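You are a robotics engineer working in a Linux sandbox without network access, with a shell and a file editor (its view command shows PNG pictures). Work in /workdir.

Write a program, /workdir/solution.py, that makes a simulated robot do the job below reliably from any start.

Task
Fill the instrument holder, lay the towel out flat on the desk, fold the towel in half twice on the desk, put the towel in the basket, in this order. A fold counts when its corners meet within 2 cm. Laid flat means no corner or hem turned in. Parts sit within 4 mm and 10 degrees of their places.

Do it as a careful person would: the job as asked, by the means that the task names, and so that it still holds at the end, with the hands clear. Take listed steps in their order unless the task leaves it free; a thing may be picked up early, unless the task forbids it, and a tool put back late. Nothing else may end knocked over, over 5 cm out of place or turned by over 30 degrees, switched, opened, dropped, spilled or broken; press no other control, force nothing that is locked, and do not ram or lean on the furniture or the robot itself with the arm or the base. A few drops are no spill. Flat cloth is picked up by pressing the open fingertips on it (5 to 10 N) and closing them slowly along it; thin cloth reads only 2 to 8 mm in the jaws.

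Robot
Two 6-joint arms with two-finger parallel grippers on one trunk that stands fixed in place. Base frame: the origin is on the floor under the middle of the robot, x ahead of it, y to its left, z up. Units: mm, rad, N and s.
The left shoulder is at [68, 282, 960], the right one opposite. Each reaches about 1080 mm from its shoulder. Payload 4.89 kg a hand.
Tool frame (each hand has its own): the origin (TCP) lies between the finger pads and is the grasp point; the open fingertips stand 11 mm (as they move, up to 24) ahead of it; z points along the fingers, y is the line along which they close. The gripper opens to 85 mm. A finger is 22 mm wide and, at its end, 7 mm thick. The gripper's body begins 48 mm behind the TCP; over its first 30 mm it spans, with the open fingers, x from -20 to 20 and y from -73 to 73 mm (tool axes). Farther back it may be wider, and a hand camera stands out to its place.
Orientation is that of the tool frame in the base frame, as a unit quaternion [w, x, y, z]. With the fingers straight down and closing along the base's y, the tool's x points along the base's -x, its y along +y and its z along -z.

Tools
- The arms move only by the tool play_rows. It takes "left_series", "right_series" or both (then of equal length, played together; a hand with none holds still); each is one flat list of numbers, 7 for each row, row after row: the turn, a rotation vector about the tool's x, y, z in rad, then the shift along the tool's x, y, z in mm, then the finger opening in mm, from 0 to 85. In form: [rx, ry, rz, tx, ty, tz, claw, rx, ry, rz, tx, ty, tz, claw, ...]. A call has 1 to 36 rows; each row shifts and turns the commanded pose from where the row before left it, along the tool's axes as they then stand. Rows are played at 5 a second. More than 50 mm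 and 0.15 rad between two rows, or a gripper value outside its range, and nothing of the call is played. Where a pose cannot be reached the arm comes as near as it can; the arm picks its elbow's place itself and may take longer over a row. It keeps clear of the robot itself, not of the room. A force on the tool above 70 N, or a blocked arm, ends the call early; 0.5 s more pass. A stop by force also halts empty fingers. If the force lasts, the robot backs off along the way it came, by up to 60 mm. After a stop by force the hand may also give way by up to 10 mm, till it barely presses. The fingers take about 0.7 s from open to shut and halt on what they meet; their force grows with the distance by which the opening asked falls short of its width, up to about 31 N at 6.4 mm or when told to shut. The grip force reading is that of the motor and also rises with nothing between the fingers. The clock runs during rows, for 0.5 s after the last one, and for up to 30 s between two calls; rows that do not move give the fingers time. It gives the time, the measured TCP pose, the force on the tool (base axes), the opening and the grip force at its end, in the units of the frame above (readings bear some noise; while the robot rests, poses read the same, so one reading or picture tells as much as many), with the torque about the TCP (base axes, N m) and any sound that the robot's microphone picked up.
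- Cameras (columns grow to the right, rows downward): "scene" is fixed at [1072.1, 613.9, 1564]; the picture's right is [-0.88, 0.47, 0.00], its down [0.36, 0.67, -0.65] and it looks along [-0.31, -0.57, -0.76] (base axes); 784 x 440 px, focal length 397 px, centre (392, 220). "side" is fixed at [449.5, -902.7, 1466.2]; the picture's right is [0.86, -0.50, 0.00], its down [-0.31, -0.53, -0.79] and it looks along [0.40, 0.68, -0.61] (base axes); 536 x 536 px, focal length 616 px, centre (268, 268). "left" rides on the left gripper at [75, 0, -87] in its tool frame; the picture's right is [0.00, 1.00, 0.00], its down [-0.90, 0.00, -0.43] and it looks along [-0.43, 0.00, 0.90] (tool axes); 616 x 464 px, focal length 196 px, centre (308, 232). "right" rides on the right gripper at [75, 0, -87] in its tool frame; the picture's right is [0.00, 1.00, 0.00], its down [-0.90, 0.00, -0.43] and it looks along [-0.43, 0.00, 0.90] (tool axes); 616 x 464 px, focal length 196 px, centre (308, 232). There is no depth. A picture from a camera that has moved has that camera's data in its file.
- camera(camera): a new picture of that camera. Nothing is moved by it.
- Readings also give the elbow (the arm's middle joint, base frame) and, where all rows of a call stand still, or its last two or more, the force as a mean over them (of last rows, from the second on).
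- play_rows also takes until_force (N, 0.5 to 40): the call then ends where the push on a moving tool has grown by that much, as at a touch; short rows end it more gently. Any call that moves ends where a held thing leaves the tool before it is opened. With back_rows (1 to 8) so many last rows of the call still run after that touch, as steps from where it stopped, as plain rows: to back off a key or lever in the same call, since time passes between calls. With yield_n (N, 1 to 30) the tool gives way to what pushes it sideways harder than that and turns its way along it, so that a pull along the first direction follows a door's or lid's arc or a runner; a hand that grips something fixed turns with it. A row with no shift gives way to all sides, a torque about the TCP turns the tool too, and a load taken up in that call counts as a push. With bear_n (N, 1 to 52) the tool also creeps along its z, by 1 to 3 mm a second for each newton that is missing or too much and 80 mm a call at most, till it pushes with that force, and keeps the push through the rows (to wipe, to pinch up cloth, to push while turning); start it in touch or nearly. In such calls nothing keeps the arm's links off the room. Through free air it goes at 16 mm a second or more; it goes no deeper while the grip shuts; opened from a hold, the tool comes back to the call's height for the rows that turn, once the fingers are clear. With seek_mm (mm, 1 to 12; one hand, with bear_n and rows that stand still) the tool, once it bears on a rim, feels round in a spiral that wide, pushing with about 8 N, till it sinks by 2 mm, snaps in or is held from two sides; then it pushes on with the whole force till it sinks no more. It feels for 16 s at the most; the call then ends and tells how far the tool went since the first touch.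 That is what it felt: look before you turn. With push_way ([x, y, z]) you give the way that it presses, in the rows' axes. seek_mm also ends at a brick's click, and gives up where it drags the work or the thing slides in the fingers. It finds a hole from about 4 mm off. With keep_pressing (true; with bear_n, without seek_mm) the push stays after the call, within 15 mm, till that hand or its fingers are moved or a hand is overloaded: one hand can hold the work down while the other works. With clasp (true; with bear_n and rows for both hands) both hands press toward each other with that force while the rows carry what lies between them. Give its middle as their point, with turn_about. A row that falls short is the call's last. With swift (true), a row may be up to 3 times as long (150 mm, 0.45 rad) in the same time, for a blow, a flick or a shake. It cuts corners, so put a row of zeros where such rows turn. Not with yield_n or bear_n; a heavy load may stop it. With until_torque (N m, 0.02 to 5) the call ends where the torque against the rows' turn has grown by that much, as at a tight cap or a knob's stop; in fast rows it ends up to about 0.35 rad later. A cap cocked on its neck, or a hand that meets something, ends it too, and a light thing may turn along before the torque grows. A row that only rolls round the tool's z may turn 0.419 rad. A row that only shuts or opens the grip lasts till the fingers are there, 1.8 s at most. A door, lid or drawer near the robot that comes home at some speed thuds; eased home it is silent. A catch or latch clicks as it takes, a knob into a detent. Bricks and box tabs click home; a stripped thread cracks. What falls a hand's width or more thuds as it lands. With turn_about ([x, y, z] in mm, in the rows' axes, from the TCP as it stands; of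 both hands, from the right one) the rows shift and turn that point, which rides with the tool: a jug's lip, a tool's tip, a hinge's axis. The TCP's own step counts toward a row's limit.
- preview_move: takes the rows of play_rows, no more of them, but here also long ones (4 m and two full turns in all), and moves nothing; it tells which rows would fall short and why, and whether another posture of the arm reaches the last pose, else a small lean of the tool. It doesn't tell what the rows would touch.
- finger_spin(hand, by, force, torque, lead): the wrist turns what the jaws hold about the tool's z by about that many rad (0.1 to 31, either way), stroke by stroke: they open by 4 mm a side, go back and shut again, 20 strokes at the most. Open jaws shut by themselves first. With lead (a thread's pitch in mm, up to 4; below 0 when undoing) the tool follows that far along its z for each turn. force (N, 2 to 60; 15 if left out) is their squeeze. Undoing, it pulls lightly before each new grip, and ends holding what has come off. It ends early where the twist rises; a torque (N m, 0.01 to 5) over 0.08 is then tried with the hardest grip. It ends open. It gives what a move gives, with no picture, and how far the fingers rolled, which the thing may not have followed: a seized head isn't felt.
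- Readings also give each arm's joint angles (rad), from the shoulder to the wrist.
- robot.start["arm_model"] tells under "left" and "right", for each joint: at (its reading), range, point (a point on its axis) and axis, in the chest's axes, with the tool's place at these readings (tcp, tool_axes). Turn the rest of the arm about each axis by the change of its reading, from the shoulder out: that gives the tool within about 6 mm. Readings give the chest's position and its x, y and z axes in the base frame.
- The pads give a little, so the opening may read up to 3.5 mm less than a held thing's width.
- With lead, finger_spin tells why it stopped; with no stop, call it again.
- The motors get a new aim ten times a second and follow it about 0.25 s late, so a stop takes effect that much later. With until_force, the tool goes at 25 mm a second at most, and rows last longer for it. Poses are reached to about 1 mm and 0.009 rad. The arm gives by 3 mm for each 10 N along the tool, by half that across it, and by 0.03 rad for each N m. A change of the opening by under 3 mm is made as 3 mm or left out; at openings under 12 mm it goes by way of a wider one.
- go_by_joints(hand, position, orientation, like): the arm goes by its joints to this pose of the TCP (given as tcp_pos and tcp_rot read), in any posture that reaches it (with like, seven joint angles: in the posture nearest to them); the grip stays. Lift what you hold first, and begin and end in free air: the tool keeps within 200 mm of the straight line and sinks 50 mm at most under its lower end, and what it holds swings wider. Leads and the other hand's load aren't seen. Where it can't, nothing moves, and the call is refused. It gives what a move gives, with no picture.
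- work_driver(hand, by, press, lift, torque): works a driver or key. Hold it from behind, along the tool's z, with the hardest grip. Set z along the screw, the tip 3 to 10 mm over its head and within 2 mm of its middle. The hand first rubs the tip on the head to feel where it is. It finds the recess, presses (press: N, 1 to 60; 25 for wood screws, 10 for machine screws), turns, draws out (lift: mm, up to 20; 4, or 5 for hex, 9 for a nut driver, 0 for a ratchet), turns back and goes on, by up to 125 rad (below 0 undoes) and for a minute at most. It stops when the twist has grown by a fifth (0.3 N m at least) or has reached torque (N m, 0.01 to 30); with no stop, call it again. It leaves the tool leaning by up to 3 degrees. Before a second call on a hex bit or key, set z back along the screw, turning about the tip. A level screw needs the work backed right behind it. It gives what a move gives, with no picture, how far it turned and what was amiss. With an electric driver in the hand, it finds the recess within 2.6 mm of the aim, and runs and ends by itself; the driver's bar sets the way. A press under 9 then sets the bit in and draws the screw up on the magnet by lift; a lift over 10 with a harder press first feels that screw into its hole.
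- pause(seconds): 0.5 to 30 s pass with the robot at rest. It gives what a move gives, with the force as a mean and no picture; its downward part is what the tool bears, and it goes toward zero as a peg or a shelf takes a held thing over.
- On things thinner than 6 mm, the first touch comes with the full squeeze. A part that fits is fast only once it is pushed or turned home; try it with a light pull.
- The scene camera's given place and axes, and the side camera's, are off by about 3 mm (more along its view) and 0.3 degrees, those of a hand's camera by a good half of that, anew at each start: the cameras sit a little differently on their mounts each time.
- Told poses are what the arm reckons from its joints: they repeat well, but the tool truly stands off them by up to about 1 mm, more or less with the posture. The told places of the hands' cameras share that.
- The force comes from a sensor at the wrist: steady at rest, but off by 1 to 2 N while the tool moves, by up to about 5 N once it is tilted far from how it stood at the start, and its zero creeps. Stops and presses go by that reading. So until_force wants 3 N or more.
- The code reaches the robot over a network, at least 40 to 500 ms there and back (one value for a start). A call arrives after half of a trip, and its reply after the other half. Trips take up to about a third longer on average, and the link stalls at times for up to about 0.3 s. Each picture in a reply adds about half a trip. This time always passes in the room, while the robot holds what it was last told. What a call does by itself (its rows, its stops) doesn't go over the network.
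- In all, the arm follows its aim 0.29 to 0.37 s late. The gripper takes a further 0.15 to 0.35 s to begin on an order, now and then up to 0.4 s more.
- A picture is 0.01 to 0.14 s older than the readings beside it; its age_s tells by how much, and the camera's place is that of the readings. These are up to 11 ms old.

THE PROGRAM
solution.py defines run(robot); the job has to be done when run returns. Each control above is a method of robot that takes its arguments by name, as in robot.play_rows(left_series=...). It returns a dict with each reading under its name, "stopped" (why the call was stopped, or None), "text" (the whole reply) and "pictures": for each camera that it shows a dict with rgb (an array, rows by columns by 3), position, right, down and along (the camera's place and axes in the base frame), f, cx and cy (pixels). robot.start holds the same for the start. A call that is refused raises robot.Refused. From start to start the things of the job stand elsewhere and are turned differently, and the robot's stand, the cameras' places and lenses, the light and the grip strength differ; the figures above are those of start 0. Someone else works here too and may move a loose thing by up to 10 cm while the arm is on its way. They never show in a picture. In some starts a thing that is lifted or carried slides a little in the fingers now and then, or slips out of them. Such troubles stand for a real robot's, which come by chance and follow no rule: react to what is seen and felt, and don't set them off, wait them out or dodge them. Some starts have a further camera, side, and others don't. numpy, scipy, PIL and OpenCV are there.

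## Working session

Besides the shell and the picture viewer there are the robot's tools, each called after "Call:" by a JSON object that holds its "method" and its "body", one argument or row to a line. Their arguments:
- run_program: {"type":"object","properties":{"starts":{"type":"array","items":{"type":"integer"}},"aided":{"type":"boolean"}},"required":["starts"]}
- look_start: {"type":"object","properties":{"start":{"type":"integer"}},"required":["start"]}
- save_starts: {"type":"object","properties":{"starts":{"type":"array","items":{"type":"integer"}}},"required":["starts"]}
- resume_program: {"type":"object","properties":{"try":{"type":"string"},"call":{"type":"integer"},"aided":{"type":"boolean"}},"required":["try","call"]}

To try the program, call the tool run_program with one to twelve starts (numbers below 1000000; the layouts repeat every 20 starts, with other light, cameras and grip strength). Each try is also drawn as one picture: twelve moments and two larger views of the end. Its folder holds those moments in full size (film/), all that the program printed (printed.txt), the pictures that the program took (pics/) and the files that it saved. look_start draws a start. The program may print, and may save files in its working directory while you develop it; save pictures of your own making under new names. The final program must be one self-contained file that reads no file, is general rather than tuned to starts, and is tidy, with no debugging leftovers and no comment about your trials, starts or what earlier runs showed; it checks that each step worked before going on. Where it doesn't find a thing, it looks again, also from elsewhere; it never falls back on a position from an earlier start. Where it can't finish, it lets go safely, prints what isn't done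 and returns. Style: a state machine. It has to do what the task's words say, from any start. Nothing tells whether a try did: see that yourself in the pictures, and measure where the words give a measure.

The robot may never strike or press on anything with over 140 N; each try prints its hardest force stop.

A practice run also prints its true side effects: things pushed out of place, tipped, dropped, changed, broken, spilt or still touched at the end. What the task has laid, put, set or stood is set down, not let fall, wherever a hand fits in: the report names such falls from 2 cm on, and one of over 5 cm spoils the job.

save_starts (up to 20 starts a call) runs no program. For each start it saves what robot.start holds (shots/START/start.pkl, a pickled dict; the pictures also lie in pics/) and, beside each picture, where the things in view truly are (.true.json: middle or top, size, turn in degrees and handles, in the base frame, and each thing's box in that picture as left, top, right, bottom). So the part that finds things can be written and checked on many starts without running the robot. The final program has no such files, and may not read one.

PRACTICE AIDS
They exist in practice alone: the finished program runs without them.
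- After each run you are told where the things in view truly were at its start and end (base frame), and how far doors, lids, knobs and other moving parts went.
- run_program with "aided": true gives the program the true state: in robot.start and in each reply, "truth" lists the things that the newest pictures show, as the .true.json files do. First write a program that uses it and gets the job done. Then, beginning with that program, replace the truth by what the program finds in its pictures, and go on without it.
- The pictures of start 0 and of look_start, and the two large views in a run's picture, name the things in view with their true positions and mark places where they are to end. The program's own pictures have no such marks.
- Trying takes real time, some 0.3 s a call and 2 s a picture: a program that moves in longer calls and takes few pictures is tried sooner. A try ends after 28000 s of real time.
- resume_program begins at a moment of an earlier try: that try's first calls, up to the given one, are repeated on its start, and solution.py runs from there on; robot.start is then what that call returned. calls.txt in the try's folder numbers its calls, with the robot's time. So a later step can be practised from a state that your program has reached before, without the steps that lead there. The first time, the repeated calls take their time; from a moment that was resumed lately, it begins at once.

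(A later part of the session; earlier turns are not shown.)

```bash
cd /workdir && python3 -c "
import pickle,json,glob,numpy as np,cv2,scipy
print(cv2.__version__,scipy.__version__,np.__version__)
for i in range(20):
    s=pickle.load(open(f'shots/{i}/start.pkl','rb'))
    print('==',i,list(s['pictures']),s['chest position'],s['chest axes'][0],s['left_tcp_pos'],s['right_tcp_pos'],s['left_tcp_rot'])
    for c,p in s['pictures'].items(): print('   ',c,p['position'],p['along'],p['f'],p['rgb'].shape)
    T={}
    for f in glob.glob(f'shots/{i}/pics/*.true.json'):
        for t in json.load(open(f))['things']:
            t.pop('box',0); T[json.dumps(t)]=t
    for t in sorted(T.values(),key=lambda t:t['name']):
        print('   ',*t.values())
"; python3 -m pip list 2>/dev/null; python3 -c "import mujoco"; python3 -c "import torch"; python3 -c "import sklearn"; which gcc g++ cc
```

```text
4.12.0 1.16.1 2.3.5
== 0 ['scene', 'right', 'left', 'side'] [-0.1, -0.1, 959.8] [1.0, 0.0004, 0.0] [656.9, 322.1, 1055.1] [540.6, -290.3, 984.8] [0.0, 0.0, 1.0, 0.0]
    scene [1072.1  613.9 1564. ] [-0.3073 -0.5745 -0.7586] 397.1 (440, 784, 3)
    right [ 465.6 -291.  1072.3] [ 4.296e-01 -2.000e-04 -9.030e-01] 196.1 (464, 616, 3)
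    left [ 581.2  322.6 1142.6] [ 0.4299 -0.0013 -0.9029] 196.1 (464, 616, 3)
    side [ 449.5 -902.7 1466.2] [ 0.3989  0.6825 -0.6125] 615.7 (536, 536, 3)
    basket [790.0, -470.0, 744.0] [202.0, 292.0] -90.0
    basket [790.0, -470.0, 760.0] [210.0, 300.0, 40.0] -90.0 0 [740.0, 780.0]
    cowbell [707.0, 308.0, 755.0] [72.0, 50.0, 30.0] -95.0 0 [740.0, 770.0]
    desk [940.0, -100.0, 740.0] [1290.0, 690.0] -90.0
    hand bell [730.0, 91.0, 786.0] [46.0, 46.0, 92.0] 91.0 0 [740.0, 832.0]
    instrument holder [930.0, 225.0, 751.0] [212.0, 202.0, 22.0] 172.0 0 [740.0, 762.0]
    pitch pipe [725.0, 195.0, 752.0] [54.0, 54.0, 24.0] 58.0 0 [740.0, 764.0]
    tone block [628.0, 214.0, 758.0] [100.0, 38.0, 37.0] -99.0 0 [740.0, 777.0]
    towel [820.0, -117.0, 762.0] [[670.0, -170.0, 778.0], [679.0, -220.0, 743.0], [923.0, -158.0, 769.0], [927.0, -27.0, 747.0]] 802.0 [[878.0, -129.0, 743.0], [927.0, -27.0, 747.0], [822.0, -31.0, 746.0], [679.0, -220.0, 743.0]] 0.23
    tube shaker [863.0, 63.0, 775.0] [36.0, 36.0, 70.0] 53.0 0 [740.0, 810.0]
    tube shaker [701.0, -33.0, 775.0] [36.0, 36.0, 70.0] -143.0 0 [740.0, 810.0]
== 1 ['scene', 'right', 'left', 'side'] [0.0, 0.0, 960.0] [1.0, 0.0, 0.0] [609.4, 205.2, 1033.9] [628.1, -204.5, 1089.1] [0.0, 0.0, 1.0, 0.0]
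    scene [ 481.1  957.7 1753.1] [ 0.2317 -0.6913 -0.6844] 574.4 (440, 784, 3)
    right [ 553.2 -204.7 1176.2] [ 4.320e-01 -3.000e-04 -9.019e-01] 196.1 (464, 616, 3)
    left [ 533.2  205.5 1120.9] [ 0.4313 -0.0015 -0.9022] 196.1 (464, 616, 3)
    side [  682.8 -1131.   1753.1] [ 0.0611  0.7256 -0.6854] 706.8 (536, 536, 3)
    basket [790.0, -470.0, 744.0] [202.0, 292.0] -90.0
    cowbell [740.0, 400.0, 755.0] [72.0, 50.0, 30.0] 86.0 0 [740.0, 770.0]
    desk [940.0, -100.0, 740.0] [1290.0, 690.0] -90.0
    hand bell [786.0, -9.0, 786.0] [46.0, 46.0, 92.0] 29.0 0 [740.0, 832.0]
    instrument holder [903.0, 259.0, 751.0] [212.0, 202.0, 22.0] -82.0 0 [740.0, 762.0]
    pitch pipe [710.0, 158.0, 752.0] [54.0, 54.0, 24.0] -119.0 0 [740.0, 764.0]
    tone block [662.0, 372.0, 758.0] [100.0, 38.0, 37.0] -89.0 0 [740.0, 777.0]
    towel [778.0, -102.0, 763.0] [[624.0, -169.0, 768.0], [628.0, -220.0, 751.0], [882.0, -136.0, 768.0], [882.0, -15.0, 754.0]] 803.0 [[838.0, -114.0, 743.0], [882.0, -15.0, 754.0], [761.0, -6.0, 762.0], [628.0, -220.0, 751.0]] 0.23
    tube shaker [749.0, 314.0, 775.0] [36.0, 36.0, 70.0] 97.0 0 [740.0, 810.0]
    tube shaker [624.0, 52.0, 775.0] [36.0, 36.0, 70.0] -138.0 0 [740.0, 810.0]
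== 2 ['scene', 'right', 'left', 'side'] [-0.2, -0.1, 959.9] [1.0, 0.0004, 0.0] [597.1, 250.5, 1059.4] [668.5, -302.9, 1010.5] [0.0, -0.001, 1.0, 0.0]
    scene [ 698.   863.9 1959.6] [ 0.1033 -0.5918 -0.7994] 528.2 (440, 784, 3)
    right [ 593.8 -303.2 1097.9] [ 4.302e-01 -9.000e-04 -9.028e-01] 196.1 (464, 616, 3)
    left [ 520.9  251.4 1146.5] [ 4.304e-01 -6.000e-04 -9.027e-01] 196.1 (464, 616, 3)
    side [ 324.9 -505.6 1761. ] [ 0.4562  0.4184 -0.7854] 488.4 (536, 536, 3)
    basket [790.0, -470.0, 744.0] [202.0, 292.0] -90.0
    basket [790.0, -470.0, 760.0] [210.0, 300.0, 40.0] -90.0 0 [740.0, 780.0]
    cowbell [736.0, 293.0, 755.0] [72.0, 50.0, 30.0] -86.0 0 [740.0, 770.0]
    desk [940.0, -100.0, 740.0] [1290.0, 690.0] -90.0
    hand bell [672.0, 117.0, 786.0] [46.0, 46.0, 92.0] -66.0 0 [740.0, 832.0]
    instrument holder [890.0, 189.0, 751.0] [212.0, 202.0, 22.0] -85.0 0 [740.0, 762.0]
    pitch pipe [707.0, 209.0, 752.0] [54.0, 54.0, 24.0] -89.0 0 [740.0, 764.0]
    tone block [706.0, 405.0, 758.0] [100.0, 38.0, 37.0] 106.0 0 [740.0, 777.0]
    towel [822.0, -140.0, 763.0] [[680.0, -215.0, 764.0], [694.0, -279.0, 747.0], [928.0, -177.0, 771.0], [906.0, -32.0, 747.0]] 799.0 [[884.0, -140.0, 743.0], [906.0, -32.0, 747.0], [804.0, -53.0, 747.0], [694.0, -279.0, 747.0]] 0.24
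    tube shaker [643.0, -18.0, 775.0] [36.0, 36.0, 70.0] 133.0 0 [740.0, 810.0]
    tube shaker [639.0, 188.0, 775.0] [36.0, 36.0, 70.0] -72.0 0 [740.0, 810.0]
== 3 ['scene', 'right', 'left', 'side'] [-0.0, 0.1, 960.1] [1.0, 0.0, 0.0] [638.1, 278.8, 1032.7] [704.1, -248.0, 1011.4] [0.0, 0.0, 1.0, 0.0]
    scene [1156.8  621.2 1593.7] [-0.3393 -0.5388 -0.7711] 393.0 (440, 784, 3)
    right [ 628.6 -248.5 1098.8] [ 0.4304  0.     -0.9027] 196.1 (464, 616, 3)
    left [ 563.2  279.7 1119.9] [ 4.298e-01 -2.000e-04 -9.029e-01] 196.1 (464, 616, 3)
    side [ 441.7 -142.  1931.2] [ 0.29    0.0408 -0.9562] 526.7 (536, 536, 3)
    basket [790.0, -470.0, 744.0] [202.0, 292.0] -90.0
    basket [790.0, -470.0, 760.0] [210.0, 300.0, 40.0] -90.0 0 [740.0, 780.0]
    cowbell [753.0, 386.0, 755.0] [72.0, 50.0, 30.0] 134.0 0 [740.0, 770.0]
    desk [940.0, -100.0, 740.0] [1290.0, 690.0] -90.0
    hand bell [643.0, -83.0, 786.0] [46.0, 46.0, 92.0] 28.0 0 [740.0, 832.0]
    instrument holder [925.0, 287.0, 751.0] [212.0, 202.0, 22.0] -86.0 0 [740.0, 762.0]
    pitch pipe [862.0, 100.0, 752.0] [54.0, 54.0, 24.0] 142.0 0 [740.0, 764.0]
    tone block [659.0, 267.0, 758.0] [100.0, 38.0, 37.0] -108.0 0 [740.0, 777.0]
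    towel [803.0, -158.0, 762.0] [[656.0, -192.0, 762.0], [652.0, -269.0, 755.0], [895.0, -220.0, 772.0], [916.0, -77.0, 749.0]] 796.0 [[861.0, -176.0, 743.0], [916.0, -77.0, 749.0], [807.0, -72.0, 748.0], [652.0, -269.0, 755.0]] 0.23
    tube shaker [661.0, 166.0, 775.0] [36.0, 36.0, 70.0] 170.0 0 [740.0, 810.0]
    tube shaker [649.0, 77.0, 775.0] [36.0, 36.0, 70.0] -165.0 0 [740.0, 810.0]
== 4 ['scene', 'right', 'left', 'side'] [-0.1, -0.0, 959.9] [1.0, 0.0, 0.0] [656.6, 352.1, 1081.6] [538.7, -153.5, 1073.3] [0.0, 0.001, 1.0, 0.0]
    scene [ 865.6  715.6 1585.8] [-0.1172 -0.6436 -0.7563] 407.2 (440, 784, 3)
    right [ 464.5 -153.2 1160.7] [ 4.304e-01  1.000e-04 -9.026e-01] 196.1 (464, 616, 3)
    left [ 580.4  351.6 1168.7] [ 0.4308 -0.0011 -0.9024] 196.1 (464, 616, 3)
    side [ 383.7 -746.2 1496.7] [ 0.4336  0.6179 -0.6559] 578.9 (536, 536, 3)
    basket [790.0, -420.0, 744.0] [202.0, 292.0] -90.0
    cowbell [686.0, 427.0, 755.0] [72.0, 50.0, 30.0] -21.0 0 [740.0, 770.0]
    desk [940.0, -50.0, 740.0] [1290.0, 690.0] -90.0
    hand bell [743.0, 310.0, 786.0] [46.0, 46.0, 92.0] 60.0 0 [740.0, 832.0]
    instrument holder [907.0, 286.0, 751.0] [212.0, 202.0, 22.0] -176.0 0 [740.0, 762.0]
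    pitch pipe [668.0, 10.0, 752.0] [54.0, 54.0, 24.0] -129.0 0 [740.0, 764.0]
    tone block [641.0, 316.0, 758.0] [100.0, 38.0, 37.0] 58.0 0 [740.0, 777.0]
    towel [830.0, -46.0, 763.0] [[674.0, -135.0, 766.0], [684.0, -167.0, 747.0], [937.0, -81.0, 769.0], [927.0, 52.0, 748.0]] 797.0 [[890.0, -51.0, 743.0], [927.0, 52.0, 748.0], [817.0, 44.0, 748.0], [684.0, -167.0, 747.0]] 0.23
    tube shaker [665.0, 190.0, 775.0] [36.0, 36.0, 70.0] -69.0 0 [740.0, 810.0]
    tube shaker [808.0, 81.0, 775.0] [36.0, 36.0, 70.0] 58.0 0 [740.0, 810.0]
== 5 ['scene', 'right', 'left', 'side'] [-0.1, 0.1, 960.0] [1.0, 0.0004, 0.0] [388.3, 614.4, 1053.6] [583.1, -184.2, 980.7] [0.0, 0.0, 1.0, 0.0]
    scene [ 323.6  650.5 1790. ] [ 0.4035 -0.4747 -0.7822] 526.2 (440, 784, 3)
    right [ 508.6 -184.8 1068.2] [ 0.4287  0.0015 -0.9035] 196.1 (464, 616, 3)
    left [ 311.8  614.5 1140.7] [ 0.4297  0.0011 -0.9029] 196.1 (464, 616, 3)
    side [ 890.6 -915.7 1556.1] [-0.1487  0.7189 -0.679 ] 452.7 (536, 536, 3)
    basket [790.0, -470.0, 744.0] [202.0, 292.0] -90.0
    basket [790.0, -470.0, 760.0] [210.0, 300.0, 40.0] -90.0 0 [740.0, 780.0]
    cowbell [912.0, 375.0, 755.0] [72.0, 50.0, 30.0] -4.0 0 [740.0, 770.0]
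    desk [940.0, -100.0, 740.0] [1290.0, 690.0] -90.0
    hand bell [973.0, 298.0, 786.0] [46.0, 46.0, 92.0] 164.0 0 [740.0, 832.0]
    instrument holder [911.0, 122.0, 751.0] [212.0, 202.0, 22.0] -168.0 0 [740.0, 762.0]
    pitch pipe [709.0, 20.0, 752.0] [54.0, 54.0, 24.0] 80.0 0 [740.0, 764.0]
    tone block [703.0, 413.0, 758.0] [100.0, 38.0, 37.0] -99.0 0 [740.0, 777.0]
    towel [796.0, -204.0, 763.0] [[666.0, -293.0, 762.0], [682.0, -358.0, 748.0], [906.0, -225.0, 768.0], [865.0, -86.0, 748.0]] 800.0 [[859.0, -195.0, 743.0], [865.0, -86.0, 748.0], [770.0, -117.0, 748.0], [682.0, -358.0, 748.0]] 0.24
    tube shaker [662.0, 182.0, 775.0] [36.0, 36.0, 70.0] 10.0 0 [740.0, 810.0]
    tube shaker [728.0, 156.0, 775.0] [36.0, 36.0, 70.0] 31.0 0 [740.0, 810.0]
== 6 ['scene', 'right', 'left', 'side'] [0.0, -0.0, 959.9] [1.0, 0.0, 0.0] [638.2, 373.7, 1071.2] [591.6, -257.4, 1013.1] [0.001, -0.001, 1.0, 0.0]
    scene [ 658.6  819.  1476. ] [ 0.1744 -0.7166 -0.6753] 413.4 (440, 784, 3)
    right [ 516.1 -257.2 1100.6] [ 0.4312  0.0012 -0.9022] 196.1 (464, 616, 3)
    left [ 564.2  373.5 1158.2] [ 0.4324  0.0021 -0.9017] 196.1 (464, 616, 3)
    side [ 896.4 -850.3 1476. ] [-0.1583  0.7121 -0.684 ] 488.3 (536, 536, 3)
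    basket [790.0, -420.0, 744.0] [202.0, 292.0] -90.0
    basket [790.0, -420.0, 760.0] [210.0, 300.0, 40.0] -90.0 0 [740.0, 780.0]
    cowbell [732.0, 333.0, 755.0] [72.0, 50.0, 30.0] -97.0 0 [740.0, 770.0]
    desk [940.0, -50.0, 740.0] [1290.0, 690.0] -90.0
    hand bell [734.0, 156.0, 786.0] [46.0, 46.0, 92.0] 105.0 0 [740.0, 832.0]
    instrument holder [908.0, 352.0, 751.0] [212.0, 202.0, 22.0] 17.0 0 [740.0, 762.0]
    pitch pipe [852.0, 105.0, 752.0] [54.0, 54.0, 24.0] 155.0 0 [740.0, 764.0]
    tone block [703.0, 457.0, 758.0] [100.0, 38.0, 37.0] -16.0 0 [740.0, 777.0]
    towel [769.0, -125.0, 764.0] [[619.0, -162.0, 770.0], [612.0, -228.0, 757.0], [864.0, -183.0, 769.0], [880.0, -45.0, 749.0]] 800.0 [[826.0, -143.0, 743.0], [880.0, -45.0, 749.0], [773.0, -32.0, 746.0], [612.0, -228.0, 757.0]] 0.24
    tube shaker [647.0, 198.0, 775.0] [36.0, 36.0, 70.0] 69.0 0 [740.0, 810.0]
    tube shaker [664.0, 104.0, 775.0] [36.0, 36.0, 70.0] 94.0 0 [740.0, 810.0]
== 7 ['scene', 'right', 'left', 'side'] [-0.0, 0.0, 959.9] [1.0, 0.0, 0.0] [594.3, 252.9, 1066.7] [590.3, -271.2, 1059.4] [0.0, 0.0, 1.0, 0.0]
    scene [ 537.6  739.3 1610.9] [ 0.2418 -0.6148 -0.7507] 404.1 (440, 784, 3)
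    right [ 515.1 -270.9 1146.6] [ 0.4292  0.0025 -0.9032] 196.1 (464, 616, 3)
    left [ 519.5  251.9 1153.6] [ 4.292e-01  9.000e-04 -9.032e-01] 196.1 (464, 616, 3)
    side [1162.4 -605.5 1693.7] [-0.3608  0.4308 -0.8272] 451.6 (536, 536, 3)
    basket [790.0, -470.0, 744.0] [202.0, 292.0] -90.0
    basket [790.0, -470.0, 760.0] [210.0, 300.0, 40.0] -90.0 0 [740.0, 780.0]
    cowbell [723.0, 271.0, 755.0] [72.0, 50.0, 30.0] -91.0 0 [740.0, 770.0]
    desk [940.0, -100.0, 740.0] [1290.0, 690.0] -90.0
    hand bell [647.0, 170.0, 786.0] [46.0, 46.0, 92.0] 178.0 0 [740.0, 832.0]
    instrument holder [917.0, 153.0, 751.0] [212.0, 202.0, 22.0] 101.0 0 [740.0, 762.0]
    pitch pipe [732.0, 470.0, 752.0] [54.0, 54.0, 24.0] 60.0 0 [740.0, 764.0]
    tone block [822.0, 384.0, 758.0] [100.0, 38.0, 37.0] -103.0 0 [740.0, 777.0]
    towel [818.0, -189.0, 763.0] [[655.0, -240.0, 782.0], [903.0, -257.0, 760.0], [944.0, -137.0, 746.0], [667.0, -185.0, 748.0]] 803.0 [[870.0, -220.0, 743.0], [944.0, -137.0, 746.0], [847.0, -103.0, 746.0], [655.0, -240.0, 782.0]] 0.23
    tube shaker [683.0, -23.0, 775.0] [36.0, 36.0, 70.0] -113.0 0 [740.0, 810.0]
    tube shaker [782.0, -12.0, 775.0] [36.0, 36.0, 70.0] -102.0 0 [740.0, 810.0]
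== 8 ['scene', 'right', 'left', 'side'] [-0.1, 0.0, 960.2] [1.0, 0.0004, 0.0] [644.0, 304.0, 1087.9] [662.2, -373.3, 1079.2] [0.0, -0.001, 1.0, 0.0]
    scene [ 185.4  629.1 1439.6] [ 0.5551 -0.531  -0.6403] 604.4 (440, 784, 3)
    right [ 587.3 -373.1 1166.4] [ 0.432  -0.0024 -0.9019] 196.1 (464, 616, 3)
    left [ 568.   303.4 1175.2] [ 4.315e-01  5.000e-04 -9.021e-01] 196.1 (464, 616, 3)
    side [1037.8 -912.1 1960.8] [-0.1906  0.5556 -0.8093] 599.2 (536, 536, 3)
    basket [790.0, -470.0, 744.0] [202.0, 292.0] -90.0
    basket [790.0, -470.0, 760.0] [210.0, 300.0, 40.0] -90.0 0 [740.0, 780.0]
    cowbell [817.0, 432.0, 755.0] [72.0, 50.0, 30.0] -76.0 0 [740.0, 770.0]
    desk [940.0, -100.0, 740.0] [1290.0, 690.0] -90.0
    hand bell [695.0, -45.0, 786.0] [46.0, 46.0, 92.0] -36.0 0 [740.0, 832.0]
    instrument holder [918.0, 191.0, 751.0] [212.0, 202.0, 22.0] 110.0 0 [740.0, 762.0]
    pitch pipe [711.0, 159.0, 752.0] [54.0, 54.0, 24.0] 148.0 0 [740.0, 764.0]
    tone block [644.0, 302.0, 758.0] [100.0, 38.0, 37.0] 86.0 0 [740.0, 777.0]
    towel [833.0, -146.0, 764.0] [[706.0, -240.0, 771.0], [720.0, -301.0, 748.0], [944.0, -160.0, 770.0], [902.0, -29.0, 748.0]] 802.0 [[897.0, -139.0, 743.0], [902.0, -29.0, 748.0], [796.0, -63.0, 743.0], [720.0, -301.0, 748.0]] 0.24
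    tube shaker [726.0, 286.0, 775.0] [36.0, 36.0, 70.0] 65.0 0 [740.0, 810.0]
    tube shaker [721.0, 61.0, 775.0] [36.0, 36.0, 70.0] -135.0 0 [740.0, 810.0]
== 9 ['scene', 'right', 'left', 'side'] [-0.1, 0.0, 960.3] [1.0, 0.0, 0.0] [648.2, 240.1, 982.7] [695.3, -342.3, 1059.9] [0.0, 0.0, 1.0, 0.0]
    scene [ 583.9  524.4 1728.7] [ 0.2236 -0.4504 -0.8644] 374.7 (440, 784, 3)
    right [ 619.8 -341.9 1147.1] [ 0.4317  0.     -0.902 ] 196.1 (464, 616, 3)
    left [ 573.9  239.7 1069.9] [ 4.323e-01  6.000e-04 -9.017e-01] 196.1 (464, 616, 3)
    side [ 990.7 -637.1 1728.7] [-0.223   0.512  -0.8295] 524.3 (536, 536, 3)
    basket [790.0, -470.0, 744.0] [202.0, 292.0] -90.0
    basket [790.0, -470.0, 760.0] [210.0, 300.0, 40.0] -90.0 0 [740.0, 780.0]
    cowbell [738.0, 328.0, 755.0] [72.0, 50.0, 30.0] -95.0 0 [740.0, 770.0]
    desk [940.0, -100.0, 740.0] [1290.0, 690.0] -90.0
    hand bell [763.0, 134.0, 786.0] [46.0, 46.0, 92.0] -127.0 0 [740.0, 832.0]
    instrument holder [893.0, 347.0, 751.0] [212.0, 202.0, 22.0] -87.0 0 [740.0, 762.0]
    pitch pipe [656.0, 127.0, 752.0] [54.0, 54.0, 24.0] -58.0 0 [740.0, 764.0]
    tone block [674.0, 417.0, 758.0] [100.0, 38.0, 37.0] -163.0 0 [740.0, 777.0]
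    towel [867.0, -138.0, 764.0] [[717.0, -164.0, 748.0], [715.0, -222.0, 779.0], [952.0, -208.0, 773.0], [985.0, -66.0, 754.0]] 804.0 [[922.0, -160.0, 743.0], [985.0, -66.0, 754.0], [875.0, -47.0, 747.0], [715.0, -222.0, 779.0]] 0.23
    tube shaker [681.0, -30.0, 775.0] [36.0, 36.0, 70.0] -99.0 0 [740.0, 810.0]
    tube shaker [934.0, 51.0, 775.0] [36.0, 36.0, 70.0] 54.0 0 [740.0, 810.0]
== 10 ['scene', 'right', 'left', 'side'] [-0.1, -0.1, 959.8] [1.0, 0.0, 0.0] [695.2, 279.9, 1025.2] [521.6, -204.8, 1012.5] [0.0, -0.001, 1.0, -0.001]
    scene [ 899.9 -773.7 1573.3] [-0.154   0.6221 -0.7677] 396.6 (440, 784, 3)
    right [ 446.8 -205.2 1100. ] [ 4.307e-01 -1.000e-04 -9.025e-01] 196.1 (464, 616, 3)
    left [ 619.6  280.4 1112.2] [ 4.307e-01 -2.000e-04 -9.025e-01] 196.1 (464, 616, 3)
    side [ -296.1 -1463.5  2266.3] [ 0.4914  0.6093 -0.6223] 736.3 (536, 536, 3)
    basket [790.0, -420.0, 744.0] [202.0, 292.0] -90.0
    basket [790.0, -420.0, 760.0] [210.0, 300.0, 40.0] -90.0 0 [740.0, 780.0]
    cowbell [746.0, 462.0, 755.0] [72.0, 50.0, 30.0] -171.0 0 [740.0, 770.0]
    desk [940.0, -50.0, 740.0] [1290.0, 690.0] -90.0
    hand bell [874.0, 78.0, 786.0] [46.0, 46.0, 92.0] 58.0 0 [740.0, 832.0]
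    instrument holder [919.0, 296.0, 751.0] [212.0, 202.0, 22.0] 0.0 0 [740.0, 762.0]
    pitch pipe [747.0, 148.0, 752.0] [54.0, 54.0, 24.0] -108.0 0 [740.0, 764.0]
    tone block [654.0, 326.0, 758.0] [100.0, 38.0, 37.0] -88.0 0 [740.0, 777.0]
    towel [855.0, -108.0, 764.0] [[732.0, -205.0, 769.0], [752.0, -265.0, 747.0], [964.0, -118.0, 765.0], [919.0, 10.0, 746.0]] 803.0 [[917.0, -99.0, 743.0], [919.0, 10.0, 746.0], [822.0, -23.0, 745.0], [752.0, -265.0, 747.0]] 0.24
    tube shaker [671.0, 184.0, 775.0] [36.0, 36.0, 70.0] 18.0 0 [740.0, 810.0]
    tube shaker [644.0, 83.0, 775.0] [36.0, 36.0, 70.0] -31.0 0 [740.0, 810.0]
== 11 ['scene', 'right', 'left', 'side'] [-0.1, -0.2, 960.0] [1.0, 0.0, 0.0] [679.4, 281.0, 993.2] [664.6, -252.9, 1046.1] [0.0, 0.001, 1.0, 0.0]
    scene [1090.2  615.1 1536.7] [-0.3278 -0.5811 -0.7449] 400.9 (440, 784, 3)
    right [ 589.7 -252.6 1133.6] [ 0.4296 -0.     -0.9031] 196.1 (464, 616, 3)
    left [ 604.1  280.5 1080. ] [ 4.303e-01 -5.000e-04 -9.027e-01] 196.1 (464, 616, 3)
    side [ 511.9 -820.9 1535.4] [ 0.3516  0.6278 -0.6944] 556.9 (536, 536, 3)
    basket [790.0, -470.0, 744.0] [202.0, 292.0] -90.0
    basket [790.0, -470.0, 760.0] [210.0, 300.0, 40.0] -90.0 0 [740.0, 780.0]
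    cowbell [713.0, 53.0, 755.0] [72.0, 50.0, 30.0] 87.0 0 [740.0, 770.0]
    desk [940.0, -100.0, 740.0] [1290.0, 690.0] -90.0
    hand bell [906.0, 37.0, 786.0] [46.0, 46.0, 92.0] -89.0 0 [740.0, 832.0]
    instrument holder [940.0, 231.0, 751.0] [212.0, 202.0, 22.0] 2.0 0 [740.0, 762.0]
    pitch pipe [700.0, 160.0, 752.0] [54.0, 54.0, 24.0] 95.0 0 [740.0, 764.0]
    tone block [644.0, 315.0, 758.0] [100.0, 38.0, 37.0] -86.0 0 [740.0, 777.0]
    towel [789.0, -197.0, 764.0] [[643.0, -252.0, 755.0], [634.0, -289.0, 744.0], [891.0, -226.0, 770.0], [902.0, -115.0, 754.0]] 797.0 [[845.0, -212.0, 743.0], [902.0, -115.0, 754.0], [779.0, -109.0, 753.0], [634.0, -289.0, 744.0]] 0.22
    tube shaker [716.0, -41.0, 775.0] [36.0, 36.0, 70.0] 178.0 0 [740.0, 810.0]
    tube shaker [717.0, 289.0, 775.0] [36.0, 36.0, 70.0] -73.0 0 [740.0, 810.0]
== 12 ['scene', 'right', 'left', 'side'] [-0.3, 0.2, 960.1] [1.0, 0.0004, 0.0] [682.8, 321.2, 1042.3] [619.4, -331.7, 1002.5] [0.0, 0.0, 1.0, 0.0]
    scene [  912.9 -1159.1  1732.5] [-0.1121  0.7214 -0.6834] 591.2 (440, 784, 3)
    right [ 544.2 -331.2 1089.8] [ 4.314e-01 -2.000e-04 -9.022e-01] 196.1 (464, 616, 3)
    left [ 608.   320.  1129.3] [ 4.305e-01  4.000e-04 -9.026e-01] 196.1 (464, 616, 3)
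    side [ 371.9 -553.4 1748. ] [ 0.3694  0.4308 -0.8233] 501.0 (536, 536, 3)
    basket [790.0, -470.0, 744.0] [202.0, 292.0] -90.0
    basket [790.0, -470.0, 760.0] [210.0, 300.0, 40.0] -90.0 0 [740.0, 780.0]
    cowbell [686.0, 256.0, 755.0] [72.0, 50.0, 30.0] -62.0 0 [740.0, 770.0]
    desk [940.0, -100.0, 740.0] [1290.0, 690.0] -90.0
    hand bell [652.0, 76.0, 786.0] [46.0, 46.0, 92.0] 99.0 0 [740.0, 832.0]
    instrument holder [928.0, 211.0, 751.0] [212.0, 202.0, 22.0] -161.0 0 [740.0, 762.0]
    pitch pipe [826.0, 12.0, 752.0] [54.0, 54.0, 24.0] 127.0 0 [740.0, 764.0]
    tone block [815.0, 419.0, 758.0] [100.0, 38.0, 37.0] 124.0 0 [740.0, 777.0]
    towel [783.0, -151.0, 764.0] [[646.0, -201.0, 771.0], [661.0, -269.0, 743.0], [884.0, -192.0, 771.0], [883.0, -58.0, 751.0]] 800.0 [[841.0, -160.0, 743.0], [883.0, -58.0, 751.0], [772.0, -64.0, 749.0], [661.0, -269.0, 743.0]] 0.23
    tube shaker [722.0, 95.0, 775.0] [36.0, 36.0, 70.0] -33.0 0 [740.0, 810.0]
    tube shaker [715.0, 364.0, 775.0] [36.0, 36.0, 70.0] 52.0 0 [740.0, 810.0]
== 13 ['scene', 'right', 'left', 'side'] [-0.1, -0.0, 960.1] [1.0, 0.0004, 0.0] [523.3, 283.7, 995.3] [668.5, -320.7, 1047.4] [0.0, 0.0, 1.0, 0.0]
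    scene [ 378.5  912.4 1819.2] [ 0.3125 -0.628  -0.7127] 585.2 (440, 784, 3)
    right [ 592.7 -320.9 1134.8] [ 0.4301  0.0016 -0.9029] 196.1 (464, 616, 3)
    left [ 449.1  284.1 1082.4] [ 0.4294  0.0017 -0.9032] 196.1 (464, 616, 3)
    side [1067.2 -719.7 1645.2] [-0.2816  0.5396 -0.7935] 449.4 (536, 536, 3)
    basket [790.0, -470.0, 744.0] [202.0, 292.0] -90.0
    basket [790.0, -470.0, 760.0] [210.0, 300.0, 40.0] -90.0 0 [740.0, 780.0]
    cowbell [892.0, 109.0, 755.0] [72.0, 50.0, 30.0] 155.0 0 [740.0, 770.0]
    desk [940.0, -100.0, 740.0] [1290.0, 690.0] -90.0
    hand bell [741.0, 440.0, 786.0] [46.0, 46.0, 92.0] 135.0 0 [740.0, 832.0]
    instrument holder [935.0, 297.0, 751.0] [212.0, 202.0, 22.0] -12.0 0 [740.0, 762.0]
    pitch pipe [747.0, 280.0, 752.0] [54.0, 54.0, 24.0] 66.0 0 [740.0, 764.0]
    tone block [642.0, 364.0, 758.0] [100.0, 38.0, 37.0] -99.0 0 [740.0, 777.0]
    towel [766.0, -142.0, 764.0] [[581.0, -183.0, 747.0], [842.0, -220.0, 773.0], [898.0, -100.0, 744.0], [609.0, -127.0, 772.0]] 805.0 [[816.0, -175.0, 743.0], [898.0, -100.0, 744.0], [800.0, -63.0, 755.0], [581.0, -183.0, 747.0]] 0.22
    tube shaker [693.0, 191.0, 775.0] [36.0, 36.0, 70.0] -44.0 0 [740.0, 810.0]
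    tube shaker [706.0, -38.0, 775.0] [36.0, 36.0, 70.0] -178.0 0 [740.0, 810.0]
== 14 ['scene', 'right', 'left', 'side'] [-0.0, -0.0, 960.0] [1.0, 0.0, 0.0] [613.7, 203.1, 1053.8] [572.9, -273.4, 1041.1] [0.0, 0.0, 1.0, 0.0]
    scene [ 498.7  698.4 1503.1] [ 0.3843 -0.5751 -0.7222] 456.7 (440, 784, 3)
    right [ 497.6 -273.9 1128.7] [ 0.4306 -0.001  -0.9026] 196.1 (464, 616, 3)
    left [ 538.8  204.4 1141. ] [ 4.307e-01  1.000e-04 -9.025e-01] 196.1 (464, 616, 3)
    side [ 566.3 -597.9 1740.8] [ 0.1946  0.4762 -0.8575] 505.6 (536, 536, 3)
    basket [790.0, -470.0, 744.0] [202.0, 292.0] -90.0
    basket [790.0, -470.0, 760.0] [210.0, 300.0, 40.0] -90.0 0 [740.0, 780.0]
    cowbell [805.0, 5.0, 755.0] [72.0, 50.0, 30.0] 178.0 0 [740.0, 770.0]
    desk [940.0, -100.0, 740.0] [1290.0, 690.0] -90.0
    hand bell [773.0, 280.0, 786.0] [46.0, 46.0, 92.0] -144.0 0 [740.0, 832.0]
    instrument holder [940.0, 255.0, 751.0] [212.0, 202.0, 22.0] -85.0 0 [740.0, 762.0]
    pitch pipe [703.0, 30.0, 752.0] [54.0, 54.0, 24.0] 142.0 0 [740.0, 764.0]
    tone block [664.0, 294.0, 758.0] [100.0, 38.0, 37.0] -86.0 0 [740.0, 777.0]
    towel [789.0, -160.0, 763.0] [[631.0, -224.0, 767.0], [634.0, -275.0, 747.0], [893.0, -204.0, 772.0], [888.0, -63.0, 752.0]] 796.0 [[851.0, -167.0, 743.0], [888.0, -63.0, 752.0], [783.0, -71.0, 747.0], [634.0, -275.0, 747.0]] 0.24
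    tube shaker [743.0, 142.0, 775.0] [36.0, 36.0, 70.0] -130.0 0 [740.0, 810.0]
    tube shaker [660.0, 424.0, 775.0] [36.0, 36.0, 70.0] -89.0 0 [740.0, 810.0]
== 15 ['scene', 'right', 'left', 'side'] [0.0, -0.0, 959.9] [1.0, 0.0, 0.0] [564.2, 190.5, 1085.7] [632.3, -215.6, 989.2] [0.0, 0.0, 1.0, 0.0]
    scene [ 666.5  782.5 1480.9] [ 0.1623 -0.7222 -0.6724] 418.4 (440, 784, 3)
    right [ 557.2 -215.8 1076.6] [ 0.4311 -0.0013 -0.9023] 196.1 (464, 616, 3)
    left [ 489.2  191.5 1172.6] [ 4.314e-01  1.000e-04 -9.022e-01] 196.1 (464, 616, 3)
    side [ 879.6 -794.7 1613.3] [-0.1304  0.6032 -0.7868] 464.7 (536, 536, 3)
    basket [790.0, -470.0, 744.0] [202.0, 292.0] -90.0
    basket [790.0, -470.0, 760.0] [210.0, 300.0, 40.0] -90.0 0 [740.0, 780.0]
    cowbell [773.0, 303.0, 755.0] [72.0, 50.0, 30.0] -174.0 0 [740.0, 770.0]
    desk [940.0, -100.0, 740.0] [1290.0, 690.0] -90.0
    hand bell [742.0, 153.0, 786.0] [46.0, 46.0, 92.0] -92.0 0 [740.0, 832.0]
    instrument holder [945.0, 222.0, 751.0] [212.0, 202.0, 22.0] -88.0 0 [740.0, 762.0]
    pitch pipe [782.0, 9.0, 752.0] [54.0, 54.0, 24.0] 102.0 0 [740.0, 764.0]
    tone block [733.0, 404.0, 758.0] [100.0, 38.0, 37.0] 82.0 0 [740.0, 777.0]
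    towel [777.0, -148.0, 764.0] [[645.0, -222.0, 766.0], [650.0, -288.0, 752.0], [877.0, -193.0, 780.0], [857.0, -42.0, 747.0]] 806.0 [[834.0, -150.0, 743.0], [857.0, -42.0, 747.0], [759.0, -58.0, 747.0], [650.0, -288.0, 752.0]] 0.23
    tube shaker [766.0, 83.0, 775.0] [36.0, 36.0, 70.0] -121.0 0 [740.0, 810.0]
    tube shaker [653.0, 108.0, 775.0] [36.0, 36.0, 70.0] 164.0 0 [740.0, 810.0]
== 16 ['scene', 'right', 'left', 'side'] [0.2, 0.1, 960.0] [1.0, 0.0, 0.0] [627.2, 223.7, 1045.5] [714.5, -271.0, 990.4] [0.001, 0.0, 1.0, 0.0]
    scene [ 673.3  762.4 1412.7] [ 0.1689 -0.7768 -0.6067] 469.9 (440, 784, 3)
    right [ 639.8 -271.5 1077.8] [ 0.4308 -0.0011 -0.9025] 196.1 (464, 616, 3)
    left [ 551.4  224.8 1132.6] [ 0.4317 -0.0019 -0.902 ] 196.1 (464, 616, 3)
    side [1147.9 -780.2 1568.8] [-0.3478  0.5734 -0.7417] 476.7 (536, 536, 3)
    basket [790.0, -470.0, 744.0] [202.0, 292.0] -90.0
    basket [790.0, -470.0, 760.0] [210.0, 300.0, 40.0] -90.0 0 [740.0, 780.0]
    cowbell [646.0, 163.0, 755.0] [72.0, 50.0, 30.0] 109.0 0 [740.0, 770.0]
    desk [940.0, -100.0, 740.0] [1290.0, 690.0] -90.0
    hand bell [740.0, 113.0, 786.0] [46.0, 46.0, 92.0] -73.0 0 [740.0, 832.0]
    instrument holder [915.0, 157.0, 751.0] [212.0, 202.0, 22.0] -71.0 0 [740.0, 762.0]
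    pitch pipe [693.0, -8.0, 752.0] [54.0, 54.0, 24.0] -96.0 0 [740.0, 764.0]
    tone block [702.0, 301.0, 758.0] [100.0, 38.0, 37.0] 101.0 0 [740.0, 777.0]
    towel [822.0, -154.0, 763.0] [[682.0, -221.0, 753.0], [685.0, -286.0, 772.0], [928.0, -193.0, 774.0], [904.0, -48.0, 747.0]] 799.0 [[882.0, -155.0, 743.0], [904.0, -48.0, 747.0], [806.0, -62.0, 747.0], [685.0, -286.0, 772.0]] 0.24
    tube shaker [721.0, 188.0, 775.0] [36.0, 36.0, 70.0] 117.0 0 [740.0, 810.0]
    tube shaker [641.0, 69.0, 775.0] [36.0, 36.0, 70.0] -55.0 0 [740.0, 810.0]
== 17 ['scene', 'right', 'left', 'side'] [0.0, 0.1, 960.1] [1.0, 0.0, 0.0] [666.4, 266.2, 995.6] [579.9, -198.6, 1059.6] [0.0, 0.0, 1.0, 0.0]
    scene [ 625.   827.3 1449. ] [ 0.2798 -0.7194 -0.6357] 497.1 (440, 784, 3)
    right [ 504.1 -198.6 1147. ] [ 4.315e-01 -6.000e-04 -9.021e-01] 196.1 (464, 616, 3)
    left [ 592.2  266.4 1082.5] [ 4.317e-01 -8.000e-04 -9.021e-01] 196.1 (464, 616, 3)
    side [ 618.2 -904.9 1449. ] [ 0.1723  0.7489 -0.6399] 556.3 (536, 536, 3)
    basket [790.0, -470.0, 744.0] [202.0, 292.0] -90.0
    cowbell [765.0, 309.0, 755.0] [72.0, 50.0, 30.0] -82.0 0 [740.0, 770.0]
    desk [940.0, -100.0, 740.0] [1290.0, 690.0] -90.0
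    hand bell [770.0, 104.0, 786.0] [46.0, 46.0, 92.0] -29.0 0 [740.0, 832.0]
    instrument holder [934.0, 212.0, 751.0] [212.0, 202.0, 22.0] -95.0 0 [740.0, 762.0]
    pitch pipe [724.0, 196.0, 752.0] [54.0, 54.0, 24.0] -172.0 0 [740.0, 764.0]
    tone block [684.0, 358.0, 758.0] [100.0, 38.0, 37.0] -89.0 0 [740.0, 777.0]
    towel [765.0, -145.0, 764.0] [[623.0, -212.0, 764.0], [628.0, -278.0, 746.0], [873.0, -179.0, 767.0], [850.0, -37.0, 749.0]] 802.0 [[827.0, -146.0, 743.0], [850.0, -37.0, 749.0], [748.0, -56.0, 747.0], [628.0, -278.0, 746.0]] 0.24
    tube shaker [666.0, -24.0, 775.0] [36.0, 36.0, 70.0] -15.0 0 [740.0, 810.0]
    tube shaker [876.0, 467.0, 775.0] [36.0, 36.0, 70.0] 59.0 0 [740.0, 810.0]
== 18 ['scene', 'right', 'left', 'side'] [0.1, -0.0, 960.0] [1.0, 0.0004, 0.0] [580.9, 198.5, 1056.2] [702.8, -302.8, 1002.2] [0.0, -0.001, 1.0, 0.0]
    scene [ 625.1  850.9 1408.5] [ 0.1833 -0.78   -0.5983] 454.0 (440, 784, 3)
    right [ 627.4 -302.1 1089.5] [ 0.429   0.0013 -0.9033] 196.1 (464, 616, 3)
    left [ 506.1  197.7 1143.5] [ 0.4294  0.0017 -0.9032] 196.1 (464, 616, 3)
    side [ 520.4 -930.7 1406.4] [ 0.2397  0.7754 -0.5842] 560.8 (536, 536, 3)
    basket [790.0, -470.0, 744.0] [202.0, 292.0] -90.0
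    basket [790.0, -470.0, 760.0] [210.0, 300.0, 40.0] -90.0 0 [740.0, 780.0]
    cowbell [797.0, 430.0, 755.0] [72.0, 50.0, 30.0] 74.0 0 [740.0, 770.0]
    desk [940.0, -100.0, 740.0] [1290.0, 690.0] -90.0
    hand bell [681.0, -37.0, 786.0] [46.0, 46.0, 92.0] -85.0 0 [740.0, 832.0]
    instrument holder [918.0, 165.0, 751.0] [212.0, 202.0, 22.0] 116.0 0 [740.0, 762.0]
    pitch pipe [733.0, 233.0, 752.0] [54.0, 54.0, 24.0] -86.0 0 [740.0, 764.0]
    tone block [630.0, 240.0, 758.0] [100.0, 38.0, 37.0] -88.0 0 [740.0, 777.0]
    towel [754.0, -145.0, 763.0] [[615.0, -231.0, 757.0], [623.0, -267.0, 743.0], [850.0, -181.0, 779.0], [850.0, -42.0, 754.0]] 799.0 [[814.0, -147.0, 743.0], [850.0, -42.0, 754.0], [743.0, -59.0, 750.0], [623.0, -267.0, 743.0]] 0.22
    tube shaker [735.0, 142.0, 775.0] [36.0, 36.0, 70.0] 47.0 0 [740.0, 810.0]
    tube shaker [644.0, 98.0, 775.0] [36.0, 36.0, 70.0] 3.0 0 [740.0, 810.0]
== 19 ['scene', 'right', 'left', 'side'] [0.0, 0.0, 959.8] [1.0, 0.0004, 0.0] [557.3, 242.4, 1017.1] [636.0, -322.0, 1078.9] [0.0, 0.0, 1.0, 0.0]
    scene [ 121.4 1171.6 2044.3] [ 0.371  -0.6484 -0.6648] 604.4 (440, 784, 3)
    right [ 561.  -321.5 1166.7] [ 0.4315 -0.0018 -0.9021] 196.1 (464, 616, 3)
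    left [ 482.2  241.6 1104.3] [ 0.4325 -0.0021 -0.9016] 196.1 (464, 616, 3)
    side [  836.3 -1070.   1847.4] [-0.0649  0.6539 -0.7538] 690.0 (536, 536, 3)
    basket [790.0, -470.0, 744.0] [202.0, 292.0] -90.0
    basket [790.0, -470.0, 760.0] [210.0, 300.0, 40.0] -90.0 0 [740.0, 780.0]
    cowbell [729.0, -16.0, 755.0] [72.0, 50.0, 30.0] 8.0 0 [740.0, 770.0]
    desk [940.0, -100.0, 740.0] [1290.0, 690.0] -90.0
    hand bell [710.0, 64.0, 786.0] [46.0, 46.0, 92.0] 49.0 0 [740.0, 832.0]
    instrument holder [876.0, 218.0, 751.0] [212.0, 202.0, 22.0] 87.0 0 [740.0, 762.0]
    pitch pipe [676.0, 214.0, 752.0] [54.0, 54.0, 24.0] -144.0 0 [740.0, 764.0]
    tone block [701.0, 352.0, 758.0] [100.0, 38.0, 37.0] 69.0 0 [740.0, 777.0]
    towel [831.0, -136.0, 763.0] [[693.0, -209.0, 760.0], [702.0, -276.0, 751.0], [940.0, -165.0, 769.0], [921.0, -31.0, 755.0]] 803.0 [[889.0, -140.0, 743.0], [921.0, -31.0, 755.0], [811.0, -44.0, 746.0], [702.0, -276.0, 751.0]] 0.24
    tube shaker [885.0, 440.0, 775.0] [36.0, 36.0, 70.0] 63.0 0 [740.0, 810.0]
    tube shaker [896.0, 15.0, 775.0] [36.0, 36.0, 70.0] 68.0 0 [740.0, 810.0]Traceback (most recent call last):
  File "<string>", line 1, in <module>
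    import torch
ModuleNotFoundError: No module named 'torch'
Traceback (most recent call last):
  File "<string>", line 1, in <module>
    import sklearn
ModuleNotFoundError: No module named 'sklearn'
which: no gcc in (/usr/local/sbin:/usr/local/bin:/usr/sbin:/usr/bin:/sbin:/bin)
which: no g++ in (/usr/local/sbin:/usr/local/bin:/usr/sbin:/usr/bin:/sbin:/bin)
which: no cc in (/usr/local/sbin:/usr/local/bin:/usr/sbin:/usr/bin:/sbin:/bin)
```

```bash
cd /workdir && mkdir -p v && python3 -c "
import cv2,numpy as np
for k in range(0,20,6):
    ims=[]
    for i in range(k,k+6):
        im=cv2.imread(f'shots/{i%20}/pics/000_scene.png'); im=cv2.resize(im,(784,440)); cv2.putText(im,str(i),(10,30),0,1,(0,0,255),2); ims.append(im)
    cv2.imwrite(f'v/sc{k}.png',np.vstack([np.hstack(ims[j:j+2]) for j in (0,2,4)]))
"
```

```text
(no output)
```

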